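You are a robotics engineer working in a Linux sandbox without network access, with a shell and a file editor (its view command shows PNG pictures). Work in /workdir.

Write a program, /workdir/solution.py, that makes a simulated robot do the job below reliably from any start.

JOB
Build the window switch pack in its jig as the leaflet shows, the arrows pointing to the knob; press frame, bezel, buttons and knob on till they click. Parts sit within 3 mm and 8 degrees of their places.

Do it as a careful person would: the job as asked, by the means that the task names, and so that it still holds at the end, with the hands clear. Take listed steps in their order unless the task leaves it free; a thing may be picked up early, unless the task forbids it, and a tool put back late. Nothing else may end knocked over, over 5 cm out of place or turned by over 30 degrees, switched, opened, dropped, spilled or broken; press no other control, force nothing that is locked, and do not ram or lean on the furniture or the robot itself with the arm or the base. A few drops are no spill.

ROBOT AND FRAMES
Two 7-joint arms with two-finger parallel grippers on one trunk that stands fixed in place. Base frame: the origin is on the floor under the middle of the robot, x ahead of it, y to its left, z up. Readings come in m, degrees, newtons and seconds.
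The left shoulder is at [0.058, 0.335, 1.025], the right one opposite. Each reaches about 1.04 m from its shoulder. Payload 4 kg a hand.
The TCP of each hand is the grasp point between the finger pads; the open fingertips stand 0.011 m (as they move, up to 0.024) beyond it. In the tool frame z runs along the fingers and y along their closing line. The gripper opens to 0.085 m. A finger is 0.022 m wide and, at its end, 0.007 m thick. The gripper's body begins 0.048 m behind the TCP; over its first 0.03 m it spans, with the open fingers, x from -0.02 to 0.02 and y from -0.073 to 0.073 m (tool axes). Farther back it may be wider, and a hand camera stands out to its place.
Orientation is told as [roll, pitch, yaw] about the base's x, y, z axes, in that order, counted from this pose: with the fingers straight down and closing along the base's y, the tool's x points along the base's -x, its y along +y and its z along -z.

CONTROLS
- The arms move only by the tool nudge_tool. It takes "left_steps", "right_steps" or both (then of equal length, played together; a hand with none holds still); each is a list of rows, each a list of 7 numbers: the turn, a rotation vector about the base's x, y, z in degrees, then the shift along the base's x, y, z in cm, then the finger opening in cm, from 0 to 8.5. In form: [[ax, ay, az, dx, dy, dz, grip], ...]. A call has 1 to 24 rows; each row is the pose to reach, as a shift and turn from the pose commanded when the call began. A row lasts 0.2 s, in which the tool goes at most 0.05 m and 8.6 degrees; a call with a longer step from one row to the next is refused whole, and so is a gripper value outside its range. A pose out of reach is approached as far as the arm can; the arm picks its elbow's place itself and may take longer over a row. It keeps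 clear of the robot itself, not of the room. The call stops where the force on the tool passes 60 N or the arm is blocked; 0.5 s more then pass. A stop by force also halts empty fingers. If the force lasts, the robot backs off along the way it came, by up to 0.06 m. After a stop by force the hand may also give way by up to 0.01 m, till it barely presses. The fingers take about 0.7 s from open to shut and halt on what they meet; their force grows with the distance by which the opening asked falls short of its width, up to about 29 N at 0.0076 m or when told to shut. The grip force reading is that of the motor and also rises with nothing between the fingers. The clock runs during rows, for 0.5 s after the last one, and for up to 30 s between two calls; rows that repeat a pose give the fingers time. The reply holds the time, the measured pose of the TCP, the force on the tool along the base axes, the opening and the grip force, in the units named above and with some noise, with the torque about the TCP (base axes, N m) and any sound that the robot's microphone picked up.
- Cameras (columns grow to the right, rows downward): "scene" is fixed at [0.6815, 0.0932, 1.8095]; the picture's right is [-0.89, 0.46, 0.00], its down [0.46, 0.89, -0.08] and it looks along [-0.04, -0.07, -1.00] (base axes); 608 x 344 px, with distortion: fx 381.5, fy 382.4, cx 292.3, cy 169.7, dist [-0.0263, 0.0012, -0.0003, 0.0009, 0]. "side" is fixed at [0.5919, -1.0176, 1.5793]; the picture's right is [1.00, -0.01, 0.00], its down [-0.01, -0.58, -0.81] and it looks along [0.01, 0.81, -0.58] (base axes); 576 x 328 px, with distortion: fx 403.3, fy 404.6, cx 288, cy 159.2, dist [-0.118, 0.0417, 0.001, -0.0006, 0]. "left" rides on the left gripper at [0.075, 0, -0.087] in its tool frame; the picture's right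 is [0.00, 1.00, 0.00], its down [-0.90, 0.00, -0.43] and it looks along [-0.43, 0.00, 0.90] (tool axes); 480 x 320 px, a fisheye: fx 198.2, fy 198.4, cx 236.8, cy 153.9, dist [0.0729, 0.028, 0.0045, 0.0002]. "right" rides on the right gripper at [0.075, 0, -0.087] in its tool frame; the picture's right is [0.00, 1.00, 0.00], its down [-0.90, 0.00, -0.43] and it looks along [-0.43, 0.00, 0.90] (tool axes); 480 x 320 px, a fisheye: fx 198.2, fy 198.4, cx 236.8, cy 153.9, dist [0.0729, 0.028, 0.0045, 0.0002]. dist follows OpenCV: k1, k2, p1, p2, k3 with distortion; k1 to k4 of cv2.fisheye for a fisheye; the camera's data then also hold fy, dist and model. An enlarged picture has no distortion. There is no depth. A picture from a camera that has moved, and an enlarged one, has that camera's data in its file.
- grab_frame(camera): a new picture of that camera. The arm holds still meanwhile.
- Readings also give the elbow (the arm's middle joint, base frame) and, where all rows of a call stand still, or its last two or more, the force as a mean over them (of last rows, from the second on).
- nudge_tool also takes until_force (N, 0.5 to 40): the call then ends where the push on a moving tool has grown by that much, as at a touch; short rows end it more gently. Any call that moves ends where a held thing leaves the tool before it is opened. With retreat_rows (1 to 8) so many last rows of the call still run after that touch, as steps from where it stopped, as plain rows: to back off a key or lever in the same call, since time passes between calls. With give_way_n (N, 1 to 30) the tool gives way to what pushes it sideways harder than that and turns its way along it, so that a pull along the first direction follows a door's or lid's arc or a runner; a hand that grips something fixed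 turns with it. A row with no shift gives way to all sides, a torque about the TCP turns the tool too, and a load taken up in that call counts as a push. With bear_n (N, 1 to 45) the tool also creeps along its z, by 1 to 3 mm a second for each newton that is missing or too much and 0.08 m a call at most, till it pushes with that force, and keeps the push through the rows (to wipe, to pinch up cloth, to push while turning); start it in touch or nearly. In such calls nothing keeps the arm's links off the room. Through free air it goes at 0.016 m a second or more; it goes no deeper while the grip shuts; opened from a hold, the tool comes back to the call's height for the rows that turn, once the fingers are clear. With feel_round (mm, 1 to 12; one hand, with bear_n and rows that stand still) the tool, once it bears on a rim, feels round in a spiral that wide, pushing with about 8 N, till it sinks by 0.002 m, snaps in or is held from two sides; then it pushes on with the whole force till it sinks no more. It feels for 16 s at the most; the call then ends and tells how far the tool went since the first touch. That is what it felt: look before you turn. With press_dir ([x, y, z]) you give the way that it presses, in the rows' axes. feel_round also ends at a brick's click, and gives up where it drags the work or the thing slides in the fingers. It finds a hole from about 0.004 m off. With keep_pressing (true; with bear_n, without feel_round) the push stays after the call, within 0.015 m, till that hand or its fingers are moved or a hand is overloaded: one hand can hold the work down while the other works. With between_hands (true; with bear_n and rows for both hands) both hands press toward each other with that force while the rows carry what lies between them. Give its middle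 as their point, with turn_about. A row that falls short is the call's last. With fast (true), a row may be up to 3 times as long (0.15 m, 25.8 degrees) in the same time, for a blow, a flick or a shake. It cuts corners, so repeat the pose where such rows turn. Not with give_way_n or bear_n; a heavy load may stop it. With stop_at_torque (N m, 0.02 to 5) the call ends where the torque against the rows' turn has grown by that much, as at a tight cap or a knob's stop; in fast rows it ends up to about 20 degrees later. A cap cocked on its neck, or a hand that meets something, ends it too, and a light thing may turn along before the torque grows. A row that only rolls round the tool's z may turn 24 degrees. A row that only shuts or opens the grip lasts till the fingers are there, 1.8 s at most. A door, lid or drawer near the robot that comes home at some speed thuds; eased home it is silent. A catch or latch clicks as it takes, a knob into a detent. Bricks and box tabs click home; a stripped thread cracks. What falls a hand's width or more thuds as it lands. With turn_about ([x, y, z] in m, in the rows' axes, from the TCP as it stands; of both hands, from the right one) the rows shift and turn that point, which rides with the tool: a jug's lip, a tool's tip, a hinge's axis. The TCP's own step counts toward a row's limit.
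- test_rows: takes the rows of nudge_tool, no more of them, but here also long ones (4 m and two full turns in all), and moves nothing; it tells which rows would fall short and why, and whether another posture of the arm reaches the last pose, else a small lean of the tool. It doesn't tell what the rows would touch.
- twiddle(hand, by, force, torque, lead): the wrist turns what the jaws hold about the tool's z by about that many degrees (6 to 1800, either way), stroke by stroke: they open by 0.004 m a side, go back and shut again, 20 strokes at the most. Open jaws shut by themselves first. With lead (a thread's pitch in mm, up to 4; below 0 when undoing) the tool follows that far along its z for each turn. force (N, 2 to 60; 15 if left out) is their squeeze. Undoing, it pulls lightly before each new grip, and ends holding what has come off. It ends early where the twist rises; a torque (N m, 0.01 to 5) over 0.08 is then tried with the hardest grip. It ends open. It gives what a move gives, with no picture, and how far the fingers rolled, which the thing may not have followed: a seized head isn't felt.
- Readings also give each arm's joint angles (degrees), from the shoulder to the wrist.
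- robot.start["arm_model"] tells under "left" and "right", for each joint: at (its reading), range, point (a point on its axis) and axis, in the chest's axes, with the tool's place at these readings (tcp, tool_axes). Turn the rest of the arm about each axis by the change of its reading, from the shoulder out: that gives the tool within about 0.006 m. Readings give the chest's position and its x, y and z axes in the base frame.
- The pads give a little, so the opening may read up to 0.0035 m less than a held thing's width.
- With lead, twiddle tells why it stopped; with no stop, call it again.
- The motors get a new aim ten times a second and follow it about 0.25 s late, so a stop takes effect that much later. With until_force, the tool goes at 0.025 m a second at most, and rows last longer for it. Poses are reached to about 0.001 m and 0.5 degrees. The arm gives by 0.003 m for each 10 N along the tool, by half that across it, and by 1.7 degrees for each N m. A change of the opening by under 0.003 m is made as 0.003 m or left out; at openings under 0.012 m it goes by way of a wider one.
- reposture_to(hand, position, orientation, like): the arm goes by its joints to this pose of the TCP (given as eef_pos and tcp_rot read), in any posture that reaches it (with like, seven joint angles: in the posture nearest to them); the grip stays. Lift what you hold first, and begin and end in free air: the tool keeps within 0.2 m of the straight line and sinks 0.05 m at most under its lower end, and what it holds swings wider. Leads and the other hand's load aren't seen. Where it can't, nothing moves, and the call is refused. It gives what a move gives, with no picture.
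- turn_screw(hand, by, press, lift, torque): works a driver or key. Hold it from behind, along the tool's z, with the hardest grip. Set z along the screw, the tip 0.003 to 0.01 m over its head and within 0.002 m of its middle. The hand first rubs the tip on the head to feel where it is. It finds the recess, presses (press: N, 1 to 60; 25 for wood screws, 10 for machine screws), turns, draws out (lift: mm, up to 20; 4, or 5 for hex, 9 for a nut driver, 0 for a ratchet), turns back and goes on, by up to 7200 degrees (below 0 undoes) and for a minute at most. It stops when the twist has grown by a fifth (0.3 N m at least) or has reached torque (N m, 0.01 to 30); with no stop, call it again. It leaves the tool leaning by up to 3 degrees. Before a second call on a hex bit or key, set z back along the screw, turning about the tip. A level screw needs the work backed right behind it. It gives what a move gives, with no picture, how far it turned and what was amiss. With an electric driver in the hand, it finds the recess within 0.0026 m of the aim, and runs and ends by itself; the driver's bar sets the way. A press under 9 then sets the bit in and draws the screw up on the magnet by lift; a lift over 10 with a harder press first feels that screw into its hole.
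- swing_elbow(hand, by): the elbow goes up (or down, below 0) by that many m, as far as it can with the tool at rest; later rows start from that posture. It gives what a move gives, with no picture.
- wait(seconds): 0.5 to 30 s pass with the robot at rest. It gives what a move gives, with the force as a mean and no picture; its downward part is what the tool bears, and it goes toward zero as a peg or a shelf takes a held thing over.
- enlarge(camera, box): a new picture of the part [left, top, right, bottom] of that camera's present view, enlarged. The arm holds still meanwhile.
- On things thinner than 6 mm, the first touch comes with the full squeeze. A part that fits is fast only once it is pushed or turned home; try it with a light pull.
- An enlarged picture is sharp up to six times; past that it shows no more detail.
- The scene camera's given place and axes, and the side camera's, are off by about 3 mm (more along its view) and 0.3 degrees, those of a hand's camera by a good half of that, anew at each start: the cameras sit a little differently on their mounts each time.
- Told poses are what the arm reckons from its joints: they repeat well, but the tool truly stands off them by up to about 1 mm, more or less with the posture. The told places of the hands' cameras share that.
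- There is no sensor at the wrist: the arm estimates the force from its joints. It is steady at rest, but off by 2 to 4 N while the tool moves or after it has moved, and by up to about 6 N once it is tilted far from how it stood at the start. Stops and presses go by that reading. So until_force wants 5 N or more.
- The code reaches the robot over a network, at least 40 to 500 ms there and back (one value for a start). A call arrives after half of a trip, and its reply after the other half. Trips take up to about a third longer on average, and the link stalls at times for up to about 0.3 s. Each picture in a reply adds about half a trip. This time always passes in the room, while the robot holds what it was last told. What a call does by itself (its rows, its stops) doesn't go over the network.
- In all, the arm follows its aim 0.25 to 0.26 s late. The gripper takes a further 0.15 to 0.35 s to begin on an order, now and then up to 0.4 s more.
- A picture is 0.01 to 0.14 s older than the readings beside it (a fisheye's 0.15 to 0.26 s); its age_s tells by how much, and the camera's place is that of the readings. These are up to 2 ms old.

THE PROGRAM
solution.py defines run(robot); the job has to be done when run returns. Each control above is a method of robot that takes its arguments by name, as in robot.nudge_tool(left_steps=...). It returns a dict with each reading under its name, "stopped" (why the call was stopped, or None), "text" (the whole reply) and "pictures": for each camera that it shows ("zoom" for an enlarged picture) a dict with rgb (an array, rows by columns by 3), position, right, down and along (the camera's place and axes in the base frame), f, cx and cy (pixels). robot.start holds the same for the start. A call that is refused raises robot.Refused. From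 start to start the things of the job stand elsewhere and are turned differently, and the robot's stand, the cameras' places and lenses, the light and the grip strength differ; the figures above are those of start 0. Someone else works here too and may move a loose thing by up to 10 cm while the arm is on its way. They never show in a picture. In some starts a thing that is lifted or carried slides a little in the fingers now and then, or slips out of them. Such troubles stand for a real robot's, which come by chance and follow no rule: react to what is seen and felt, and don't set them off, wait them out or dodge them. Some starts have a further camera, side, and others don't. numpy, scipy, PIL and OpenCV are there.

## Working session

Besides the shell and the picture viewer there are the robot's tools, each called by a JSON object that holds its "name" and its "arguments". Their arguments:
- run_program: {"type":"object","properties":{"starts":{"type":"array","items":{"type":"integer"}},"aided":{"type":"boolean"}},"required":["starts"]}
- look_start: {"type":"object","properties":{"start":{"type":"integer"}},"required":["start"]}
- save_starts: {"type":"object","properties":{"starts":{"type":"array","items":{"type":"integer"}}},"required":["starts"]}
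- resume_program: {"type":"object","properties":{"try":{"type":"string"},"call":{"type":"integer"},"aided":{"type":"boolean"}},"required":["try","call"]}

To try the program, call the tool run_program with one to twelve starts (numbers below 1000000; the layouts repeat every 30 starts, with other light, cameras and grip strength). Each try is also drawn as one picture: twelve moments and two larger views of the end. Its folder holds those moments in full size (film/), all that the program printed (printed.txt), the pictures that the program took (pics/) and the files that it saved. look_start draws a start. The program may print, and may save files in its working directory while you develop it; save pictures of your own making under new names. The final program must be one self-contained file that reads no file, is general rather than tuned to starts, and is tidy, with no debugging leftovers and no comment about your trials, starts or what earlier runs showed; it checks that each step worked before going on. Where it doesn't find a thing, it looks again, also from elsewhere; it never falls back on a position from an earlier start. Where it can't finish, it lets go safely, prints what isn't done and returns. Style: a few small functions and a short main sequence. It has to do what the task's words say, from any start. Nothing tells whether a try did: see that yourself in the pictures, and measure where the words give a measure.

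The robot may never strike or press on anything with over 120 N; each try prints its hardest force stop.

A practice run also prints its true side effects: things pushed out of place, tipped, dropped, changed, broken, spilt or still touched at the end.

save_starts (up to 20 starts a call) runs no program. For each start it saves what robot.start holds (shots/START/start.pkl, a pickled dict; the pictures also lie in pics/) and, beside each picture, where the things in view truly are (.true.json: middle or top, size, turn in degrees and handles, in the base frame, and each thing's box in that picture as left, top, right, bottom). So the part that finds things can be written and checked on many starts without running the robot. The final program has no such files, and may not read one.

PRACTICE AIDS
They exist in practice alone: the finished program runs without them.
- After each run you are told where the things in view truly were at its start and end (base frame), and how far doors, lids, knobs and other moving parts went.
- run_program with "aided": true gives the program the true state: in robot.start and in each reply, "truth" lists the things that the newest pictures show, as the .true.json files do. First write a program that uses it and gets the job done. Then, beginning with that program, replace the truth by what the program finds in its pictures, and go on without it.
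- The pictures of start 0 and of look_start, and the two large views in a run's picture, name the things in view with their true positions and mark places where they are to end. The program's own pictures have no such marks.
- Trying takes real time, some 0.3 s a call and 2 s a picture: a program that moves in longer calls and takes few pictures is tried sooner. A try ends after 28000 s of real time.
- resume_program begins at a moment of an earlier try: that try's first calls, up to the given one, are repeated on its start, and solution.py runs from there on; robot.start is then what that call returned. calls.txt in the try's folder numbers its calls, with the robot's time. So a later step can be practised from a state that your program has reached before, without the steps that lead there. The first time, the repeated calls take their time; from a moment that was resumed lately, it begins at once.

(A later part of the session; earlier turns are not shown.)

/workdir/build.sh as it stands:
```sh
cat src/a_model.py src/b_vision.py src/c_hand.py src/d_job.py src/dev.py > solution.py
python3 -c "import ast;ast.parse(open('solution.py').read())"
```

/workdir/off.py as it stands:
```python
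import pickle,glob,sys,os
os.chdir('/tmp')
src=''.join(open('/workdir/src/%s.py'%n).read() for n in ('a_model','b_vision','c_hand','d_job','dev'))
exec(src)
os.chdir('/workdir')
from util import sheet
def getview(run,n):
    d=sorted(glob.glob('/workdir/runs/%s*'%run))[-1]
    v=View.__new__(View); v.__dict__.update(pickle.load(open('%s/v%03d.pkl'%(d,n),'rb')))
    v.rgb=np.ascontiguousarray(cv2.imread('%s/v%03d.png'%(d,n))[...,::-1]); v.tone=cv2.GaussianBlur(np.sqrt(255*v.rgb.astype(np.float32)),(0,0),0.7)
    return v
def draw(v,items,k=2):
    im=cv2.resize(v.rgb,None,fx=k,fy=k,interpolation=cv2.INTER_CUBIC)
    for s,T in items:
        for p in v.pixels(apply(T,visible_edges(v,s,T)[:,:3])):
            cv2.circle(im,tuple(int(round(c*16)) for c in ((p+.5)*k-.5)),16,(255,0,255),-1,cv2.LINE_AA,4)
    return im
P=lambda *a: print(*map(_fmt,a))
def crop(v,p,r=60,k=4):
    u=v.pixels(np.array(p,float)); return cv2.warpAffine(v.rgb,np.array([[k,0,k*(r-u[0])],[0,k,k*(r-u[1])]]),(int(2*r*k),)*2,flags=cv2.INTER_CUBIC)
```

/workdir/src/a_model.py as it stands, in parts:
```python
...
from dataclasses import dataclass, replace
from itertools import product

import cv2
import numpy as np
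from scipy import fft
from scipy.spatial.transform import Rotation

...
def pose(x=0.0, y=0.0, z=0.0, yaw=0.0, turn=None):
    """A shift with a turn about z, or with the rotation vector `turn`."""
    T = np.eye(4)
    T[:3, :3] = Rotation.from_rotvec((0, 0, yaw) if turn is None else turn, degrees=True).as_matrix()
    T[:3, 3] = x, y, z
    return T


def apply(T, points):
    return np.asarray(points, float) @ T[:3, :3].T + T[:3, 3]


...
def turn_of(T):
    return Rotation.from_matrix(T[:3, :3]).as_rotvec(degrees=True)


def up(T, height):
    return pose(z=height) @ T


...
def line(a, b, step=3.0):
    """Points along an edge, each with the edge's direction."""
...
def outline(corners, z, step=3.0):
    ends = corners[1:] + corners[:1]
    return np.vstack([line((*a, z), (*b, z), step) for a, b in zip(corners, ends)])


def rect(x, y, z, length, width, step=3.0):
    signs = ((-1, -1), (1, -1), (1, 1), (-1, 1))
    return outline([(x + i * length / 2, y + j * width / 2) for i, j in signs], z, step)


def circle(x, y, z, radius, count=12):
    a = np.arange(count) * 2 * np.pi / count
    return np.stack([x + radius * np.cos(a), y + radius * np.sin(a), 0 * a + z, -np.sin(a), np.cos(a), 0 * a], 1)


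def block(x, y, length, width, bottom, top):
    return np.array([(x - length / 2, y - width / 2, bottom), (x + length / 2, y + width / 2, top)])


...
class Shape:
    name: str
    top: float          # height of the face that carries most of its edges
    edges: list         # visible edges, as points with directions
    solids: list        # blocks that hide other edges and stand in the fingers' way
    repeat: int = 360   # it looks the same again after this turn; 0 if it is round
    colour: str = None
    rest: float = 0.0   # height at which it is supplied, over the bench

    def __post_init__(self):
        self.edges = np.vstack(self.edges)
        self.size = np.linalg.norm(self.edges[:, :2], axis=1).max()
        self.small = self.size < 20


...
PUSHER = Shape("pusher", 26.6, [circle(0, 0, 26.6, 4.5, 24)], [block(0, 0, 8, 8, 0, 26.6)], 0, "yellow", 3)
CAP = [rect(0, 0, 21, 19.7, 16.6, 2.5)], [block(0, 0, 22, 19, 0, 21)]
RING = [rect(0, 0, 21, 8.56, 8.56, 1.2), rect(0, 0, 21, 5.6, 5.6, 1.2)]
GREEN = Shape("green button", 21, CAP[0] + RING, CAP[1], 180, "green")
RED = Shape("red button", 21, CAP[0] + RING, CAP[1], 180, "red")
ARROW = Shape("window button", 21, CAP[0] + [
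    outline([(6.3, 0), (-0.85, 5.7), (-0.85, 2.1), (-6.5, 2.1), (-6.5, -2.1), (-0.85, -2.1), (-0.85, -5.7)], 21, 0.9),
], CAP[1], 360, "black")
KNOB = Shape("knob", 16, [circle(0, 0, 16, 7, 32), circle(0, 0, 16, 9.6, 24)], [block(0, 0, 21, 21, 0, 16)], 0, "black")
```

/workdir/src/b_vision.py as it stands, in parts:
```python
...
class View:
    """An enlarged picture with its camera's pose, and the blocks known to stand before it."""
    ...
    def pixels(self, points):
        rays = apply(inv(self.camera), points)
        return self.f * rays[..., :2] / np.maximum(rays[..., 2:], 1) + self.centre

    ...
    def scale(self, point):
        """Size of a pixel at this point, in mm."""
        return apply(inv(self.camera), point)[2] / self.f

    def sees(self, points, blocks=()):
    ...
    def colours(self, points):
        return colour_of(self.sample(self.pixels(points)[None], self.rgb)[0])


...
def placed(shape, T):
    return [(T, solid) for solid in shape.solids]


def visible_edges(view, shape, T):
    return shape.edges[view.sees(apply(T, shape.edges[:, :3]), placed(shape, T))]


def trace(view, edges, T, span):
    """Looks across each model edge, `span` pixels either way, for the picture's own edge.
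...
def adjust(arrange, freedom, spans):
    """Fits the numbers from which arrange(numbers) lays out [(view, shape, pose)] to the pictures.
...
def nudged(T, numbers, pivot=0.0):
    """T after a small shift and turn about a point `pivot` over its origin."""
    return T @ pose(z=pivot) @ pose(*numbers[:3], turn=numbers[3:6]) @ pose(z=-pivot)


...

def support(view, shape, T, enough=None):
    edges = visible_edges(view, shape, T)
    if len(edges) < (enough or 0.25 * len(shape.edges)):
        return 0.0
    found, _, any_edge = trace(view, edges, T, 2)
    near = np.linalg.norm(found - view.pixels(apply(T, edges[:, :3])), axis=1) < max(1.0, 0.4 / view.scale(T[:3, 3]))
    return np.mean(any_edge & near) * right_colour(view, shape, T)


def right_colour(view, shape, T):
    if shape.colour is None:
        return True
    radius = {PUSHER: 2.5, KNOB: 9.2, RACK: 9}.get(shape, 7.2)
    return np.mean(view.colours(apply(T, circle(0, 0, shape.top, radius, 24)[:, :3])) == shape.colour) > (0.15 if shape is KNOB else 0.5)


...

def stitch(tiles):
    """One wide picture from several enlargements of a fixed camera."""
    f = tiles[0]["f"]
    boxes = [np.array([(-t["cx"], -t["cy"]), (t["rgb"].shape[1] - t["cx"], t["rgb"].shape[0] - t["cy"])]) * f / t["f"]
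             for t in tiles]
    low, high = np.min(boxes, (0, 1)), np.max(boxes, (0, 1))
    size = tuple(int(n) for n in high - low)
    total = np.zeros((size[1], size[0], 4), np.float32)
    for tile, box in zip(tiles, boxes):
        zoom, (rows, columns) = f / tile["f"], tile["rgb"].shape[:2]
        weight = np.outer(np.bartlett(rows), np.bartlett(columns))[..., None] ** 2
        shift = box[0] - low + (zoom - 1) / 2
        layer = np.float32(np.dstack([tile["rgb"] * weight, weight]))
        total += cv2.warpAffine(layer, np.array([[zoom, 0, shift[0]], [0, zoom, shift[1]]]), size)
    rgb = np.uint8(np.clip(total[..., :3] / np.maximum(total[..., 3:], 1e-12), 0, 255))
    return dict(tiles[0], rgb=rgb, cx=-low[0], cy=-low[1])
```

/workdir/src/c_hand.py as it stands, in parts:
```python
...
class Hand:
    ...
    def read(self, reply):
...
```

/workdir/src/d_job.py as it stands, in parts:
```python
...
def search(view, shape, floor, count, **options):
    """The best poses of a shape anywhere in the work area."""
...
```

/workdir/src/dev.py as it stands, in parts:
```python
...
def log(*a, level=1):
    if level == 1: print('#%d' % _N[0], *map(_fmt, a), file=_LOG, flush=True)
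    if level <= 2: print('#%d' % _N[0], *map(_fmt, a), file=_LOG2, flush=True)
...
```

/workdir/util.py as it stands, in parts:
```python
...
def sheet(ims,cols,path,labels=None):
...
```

View /workdir/my/d.png

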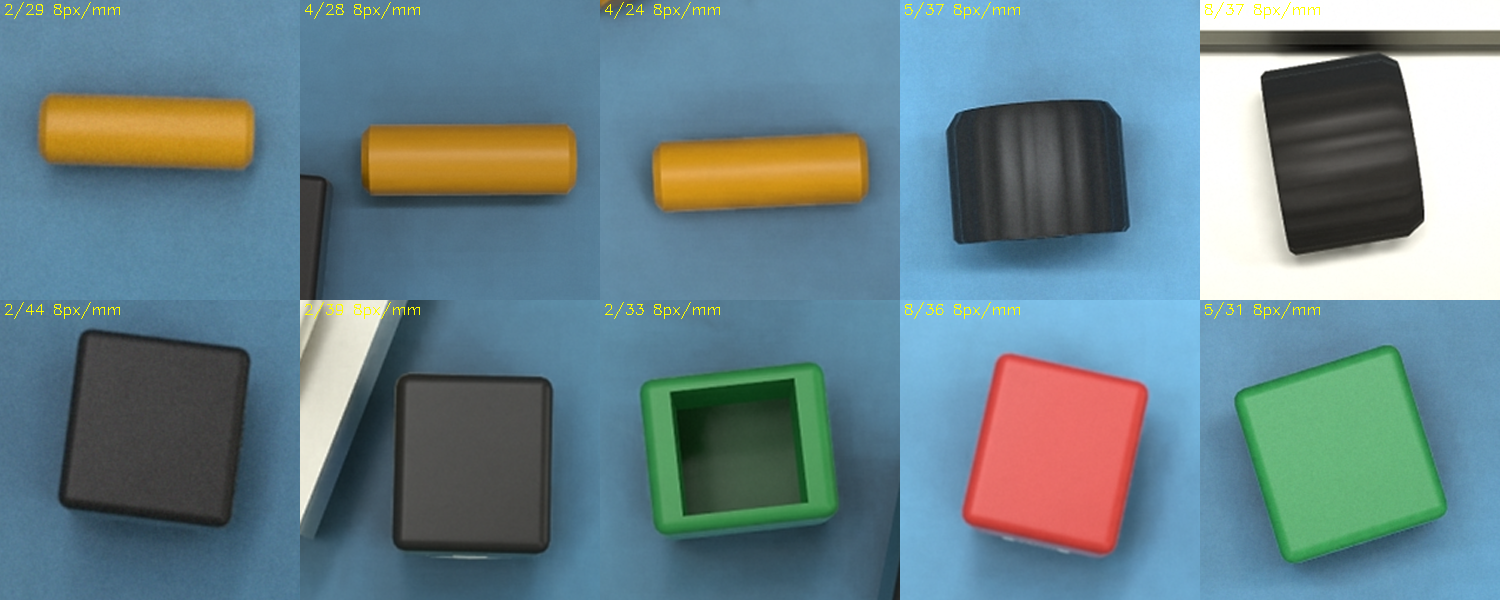

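```bash
cd /workdir && cp -r src src_017
python3 - <<'E'
import re
p='src/a_model.py'; s=open(p).read()
s=s.replace("from itertools import product\n","from itertools import islice, product\n")
s=s.replace("from scipy import fft\n","from scipy import fft, ndimage\n")
s=s.replace('''    rest: float = 0.0   # height at which it is supplied, over the bench
''','''    rest: float = 0.0   # height at which it is supplied, over the bench
    hull: np.ndarray = None     # corners that make up its silhouette, where that is to be matched too
''')
s=s.replace('''[block(0, 0, 21, 21, 0, 16)], 0, "black")
''','''[block(0, 0, 21, 21, 0, 16)], 0, "black")


def turned(*rims):
    return np.vstack([circle(0, 0, z, radius, 32)[:, :3] for z, radius in rims])


# The small parts as they look from any side, once they have fallen over.
CAP_HULL = np.array([(i * x, j * y, 10.5 + k * z) for i, j, k in product((-1, 1), repeat=3)
                     for x, y, z in ((11, 8.8, 9.8), (10.3, 9.5, 9.8), (10.3, 8.8, 10.5))])
BODIES = {
    PUSHER: replace(PUSHER, edges=[circle(0, 0, 13, 1)], hull=turned((0, 3.7), (1, 4.5), (25.6, 4.5), (26.6, 3.7))),
    KNOB: replace(KNOB, edges=[circle(0, 0, 16, 7, 32)], hull=turned((0, 10.4), (0.6, 10.9), (14.4, 10.9), (16, 9.6))),
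    **{shape: replace(shape, edges=[*mark, rect(0, 0, 0, 15, 15, 2.5)], hull=CAP_HULL)
       for shape, mark in ((GREEN, RING), (RED, RING), (ARROW, POINTER))},
}
''')
s=s.replace('''ARROW = Shape("window button", 21, CAP[0] + [
    outline([(6.3, 0), (-0.85, 5.7), (-0.85, 2.1), (-6.5, 2.1), (-6.5, -2.1), (-0.85, -2.1), (-0.85, -5.7)], 21, 0.9),
], CAP[1], 360, "black")''','''ARROW = Shape("window button", 21, CAP[0] + POINTER, CAP[1], 360, "black")''')
s=s.replace('''GREEN = Shape(''','''POINTER = [outline([(6.3, 0), (-0.85, 5.7), (-0.85, 2.1), (-6.5, 2.1), (-6.5, -2.1), (-0.85, -2.1), (-0.85, -5.7)], 21, 0.9)]
GREEN = Shape(''')
open(p,'w').write(s)

p='src/b_vision.py'; s=open(p).read()
s=s.replace('''    return shape.edges[view.sees(apply(T, shape.edges[:, :3]), placed(shape, T))]
''','''    edges = shape.edges[view.sees(apply(T, shape.edges[:, :3]), placed(shape, T))]
    if shape.hull is None:
        return edges
    ring = shape.hull[cv2.convexHull(np.float32(view.pixels(apply(T, shape.hull))), returnPoints=False)[:, 0]]
    rim = np.vstack([line(a, b, 1.5) for a, b in zip(ring, np.roll(ring, 1, 0))])
    return np.vstack([edges, rim[view.sees(apply(T, rim[:, :3]))]])
''')
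s=s.replace('''def support(view, shape, T, enough=None):
    edges = visible_edges(view, shape, T)
    if len(edges) < (enough or 0.25 * len(shape.edges)):
        return 0.0
    found, _, any_edge = trace(view, edges, T, 2)
    near = np.linalg.norm(found - view.pixels(apply(T, edges[:, :3])), axis=1) < max(1.0, 0.4 / view.scale(T[:3, 3]))
    return np.mean(any_edge & near) * right_colour(view, shape, T)
''','''def borne_out(view, shape, T):
    """For each visible point of the shape's edges, whether the picture has an edge there."""
    edges = visible_edges(view, shape, T)
    if not len(edges):
        return np.zeros(0, bool)
    found, _, any_edge = trace(view, edges, T, 2)
    miss = np.linalg.norm(found - view.pixels(apply(T, edges[:, :3])), axis=1)
    return any_edge & (miss < max(1.0, 0.4 / view.scale(T[:3, 3])))


def support(view, shape, T, enough=None):
    hits = borne_out(view, shape, T)
    return hits.mean() * right_colour(view, shape, T) if len(hits) >= (enough or 0.25 * len(shape.edges)) else 0.0
''')
s=s.replace('''def stitch(tiles):''','''def best_fit(views, shape, guesses):
    """The pose, refined from these guesses, that several views bear out best; with its support."""
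    def refine(T, spans):
        numbers = adjust(lambda n: [(view, shape, nudged(T, n, shape.top / 2)) for view in views], 3 * [5] + 3 * [20], spans)
        T = nudged(T, numbers, shape.top / 2)
        return T, np.concatenate([borne_out(view, shape, T) for view in views])

    def merit(result):
        return (result[1] - 0.6).sum()

    rough = sorted([refine(T, (16, 10, 6, 3)) for T in guesses], key=merit)[-10:]
    T, hits = max([refine(T, (6, 4, 3, 2)) for T, _ in rough], key=merit)
    return T, hits.sum() / max(len(hits), 60)


def middle_of_colour(views, shape, near):
    """The middle of the lump of the shape's colour that several views show over a place on the bench."""
    grid = near + np.moveaxis(np.mgrid[-24:25:3, -24:25:3, -6:75:3], 0, -1)
    points = grid.reshape(-1, 3)
    votes = sum(np.where(view.sees(points), view.colours(points) == shape.colour, 0.4) for view in views) / len(views)
    density = ndimage.gaussian_filter(votes.reshape(grid.shape[:3]) ** 3, shape.size / 7, mode="constant")
    lumps = ndimage.label(density > 0.75 * density.max())[0]
    return grid[lumps == lumps.flat[density.argmax()]].mean(0)


def stitch(tiles):''')
open(p,'w').write(s)
E
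cat > t1.py <<'E'
exec(open('/workdir/off.py').read())
import re,time,json
def stances(shape):
    for turn in Rotation.create_group("O").as_rotvec(degrees=True):
        T = pose(turn=turn)
        extent = abs(T[:3, :3]) @ np.ptp(BODIES[shape].hull, axis=0)
        yield up(T, extent[2] / 2) @ pose(z=-shape.top / 2), extent
cases={2:[(22,PUSHER),(25,PUSHER),(31,GREEN),(34,RED),(37,ARROW),(40,KNOB),(43,ARROW),(46,ARROW)],4:[(22,PUSHER),(37,ARROW),(43,ARROW)],5:[(22,PUSHER),(25,PUSHER),(31,GREEN),(37,KNOB),(46,ARROW),(49,KNOB)],8:[(25,PUSHER),(34,RED),(37,KNOB),(51,ARROW)]}
ims=[];lab=[]
for s,cs in cases.items():
    run='018_start%d'%s; L=open('runs/%s/log.txt'%run).read().split('\n')
    for n,shape in cs:
        ps={int(l.split()[0][1:]):np.array([float(x) for x in re.search(r'\[(.*)\]',l).group(1).split()]) for l in L if ' view ' in l}
        p=ps[n]; views=[getview(run,k) for k in ps if np.allclose(ps[k],p)]
        t=time.time(); c=middle_of_colour(views,shape,p-(0,0,10))
        guesses=[pose(*c,yaw)@pose(turn=turn_of(S))@pose(z=-shape.top/2) for S,_ in stances(shape) for yaw in (0,30,60) if shape.repeat or abs(S[2,1])<.5 and S[2,0]>-.5]
        T,sh=best_fit(views,BODIES[shape],guesses)
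        P(s,n,shape,len(guesses),c-p,apply(T,(0,0,shape.top/2))-p,T[2,:3],sh,time.time()-t)
        v=views[0]; w=View.__new__(View); w.__dict__.update(v.__dict__); w.rgb=draw(v,[(BODIES[shape],T)],1); r=24/v.scale(p)
        ims.append(crop(w,p,r,100/r)[:198,:198]); lab.append('%d/%d %.2f'%(s,n,sh))
sheet(ims,7,'my/d.png',lab)
E
python3 t1.py
```

```text
2 22 pusher 36 [1.63 -0.92 6.96] [1.73 -1.44 0.81] [0.74 0.67 -0.07] 0.72 1.28
2 25 pusher 36 [0.99 -0.23 7.44] [2.21 -0.82 -4.24] [0.92 0.39 -0.09] 0.73 1.28
2 31 green button 72 [7.93 3.96 3.67] [4.07 3.11 -2.58] [-1.00 0.01 -0.05] 0.60 2.12
2 34 red button 72 [3.77 -0.83 6.72] [4.01 -0.80 1.02] [-1.00 -0.07 -0.06] 0.81 2.09
2 37 window button 72 [-2.57 0.63 7.10] [-3.29 0.97 -4.46] [1.00 0.00 0.00] 0.84 2.00
2 40 knob 36 [4.57 -6.56 10.22] [5.84 -7.34 -0.71] [1.00 0.00 0.03] 0.66 1.24
2 43 window button 72 [0.03 -1.01 10.20] [-0.21 -0.91 8.66] [1.00 -0.00 -0.03] 0.80 1.95
2 46 window button 72 [-2.48 1.06 17.32] [-4.23 0.33 39.13] [0.12 0.99 0.05] 0.41 1.32
4 22 pusher 36 [-0.51 -2.11 -0.41] [-0.37 -2.32 -4.95] [0.90 -0.41 0.13] 0.98 1.20
4 37 window button 72 [1.48 -4.23 4.95] [3.49 -4.55 -4.27] [0.02 0.00 1.00] 0.89 2.03
4 43 window button 72 [-0.18 -1.89 6.15] [-0.47 -1.93 -2.02] [0.00 0.01 -1.00] 0.86 1.99
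5 22 pusher 36 [2.25 1.24 3.36] [2.81 1.00 -6.10] [0.55 0.79 -0.25] 0.87 1.26
5 25 pusher 36 [1.70 0.85 -0.57] [1.73 0.68 -4.52] [-0.06 0.99 -0.12] 0.90 1.25
5 31 green button 72 [-0.73 1.32 8.73] [-1.06 1.27 4.32] [-1.00 -0.04 -0.01] 0.93 1.93
5 37 knob 36 [-2.81 1.78 9.06] [-2.79 1.80 1.95] [0.96 0.27 -0.00] 0.98 1.21
5 46 window button 72 [1.41 1.76 10.16] [2.03 0.34 -1.15] [-0.21 0.98 0.03] 0.83 2.06
5 49 knob 36 [0.08 -0.56 9.13] [0.01 0.64 9.78] [0.94 0.33 -0.09] 0.87 1.22
8 25 pusher 36 [-19.84 -10.78 3.71] [-19.34 -11.22 -10.27] [0.01 0.01 -1.00] 0.45 1.22
8 34 red button 72 [-0.72 0.35 6.38] [-0.52 0.37 -4.34] [-1.00 -0.01 0.02] 0.81 1.99
8 37 knob 36 [0.24 0.63 14.83] [-0.43 -0.22 -0.86] [-0.11 0.45 -0.88] 0.62 0.84
8 51 window button 72 [0.48 4.84 6.13] [1.02 5.10 -4.06] [-0.04 -1.00 0.03] 1.00 1.99
```

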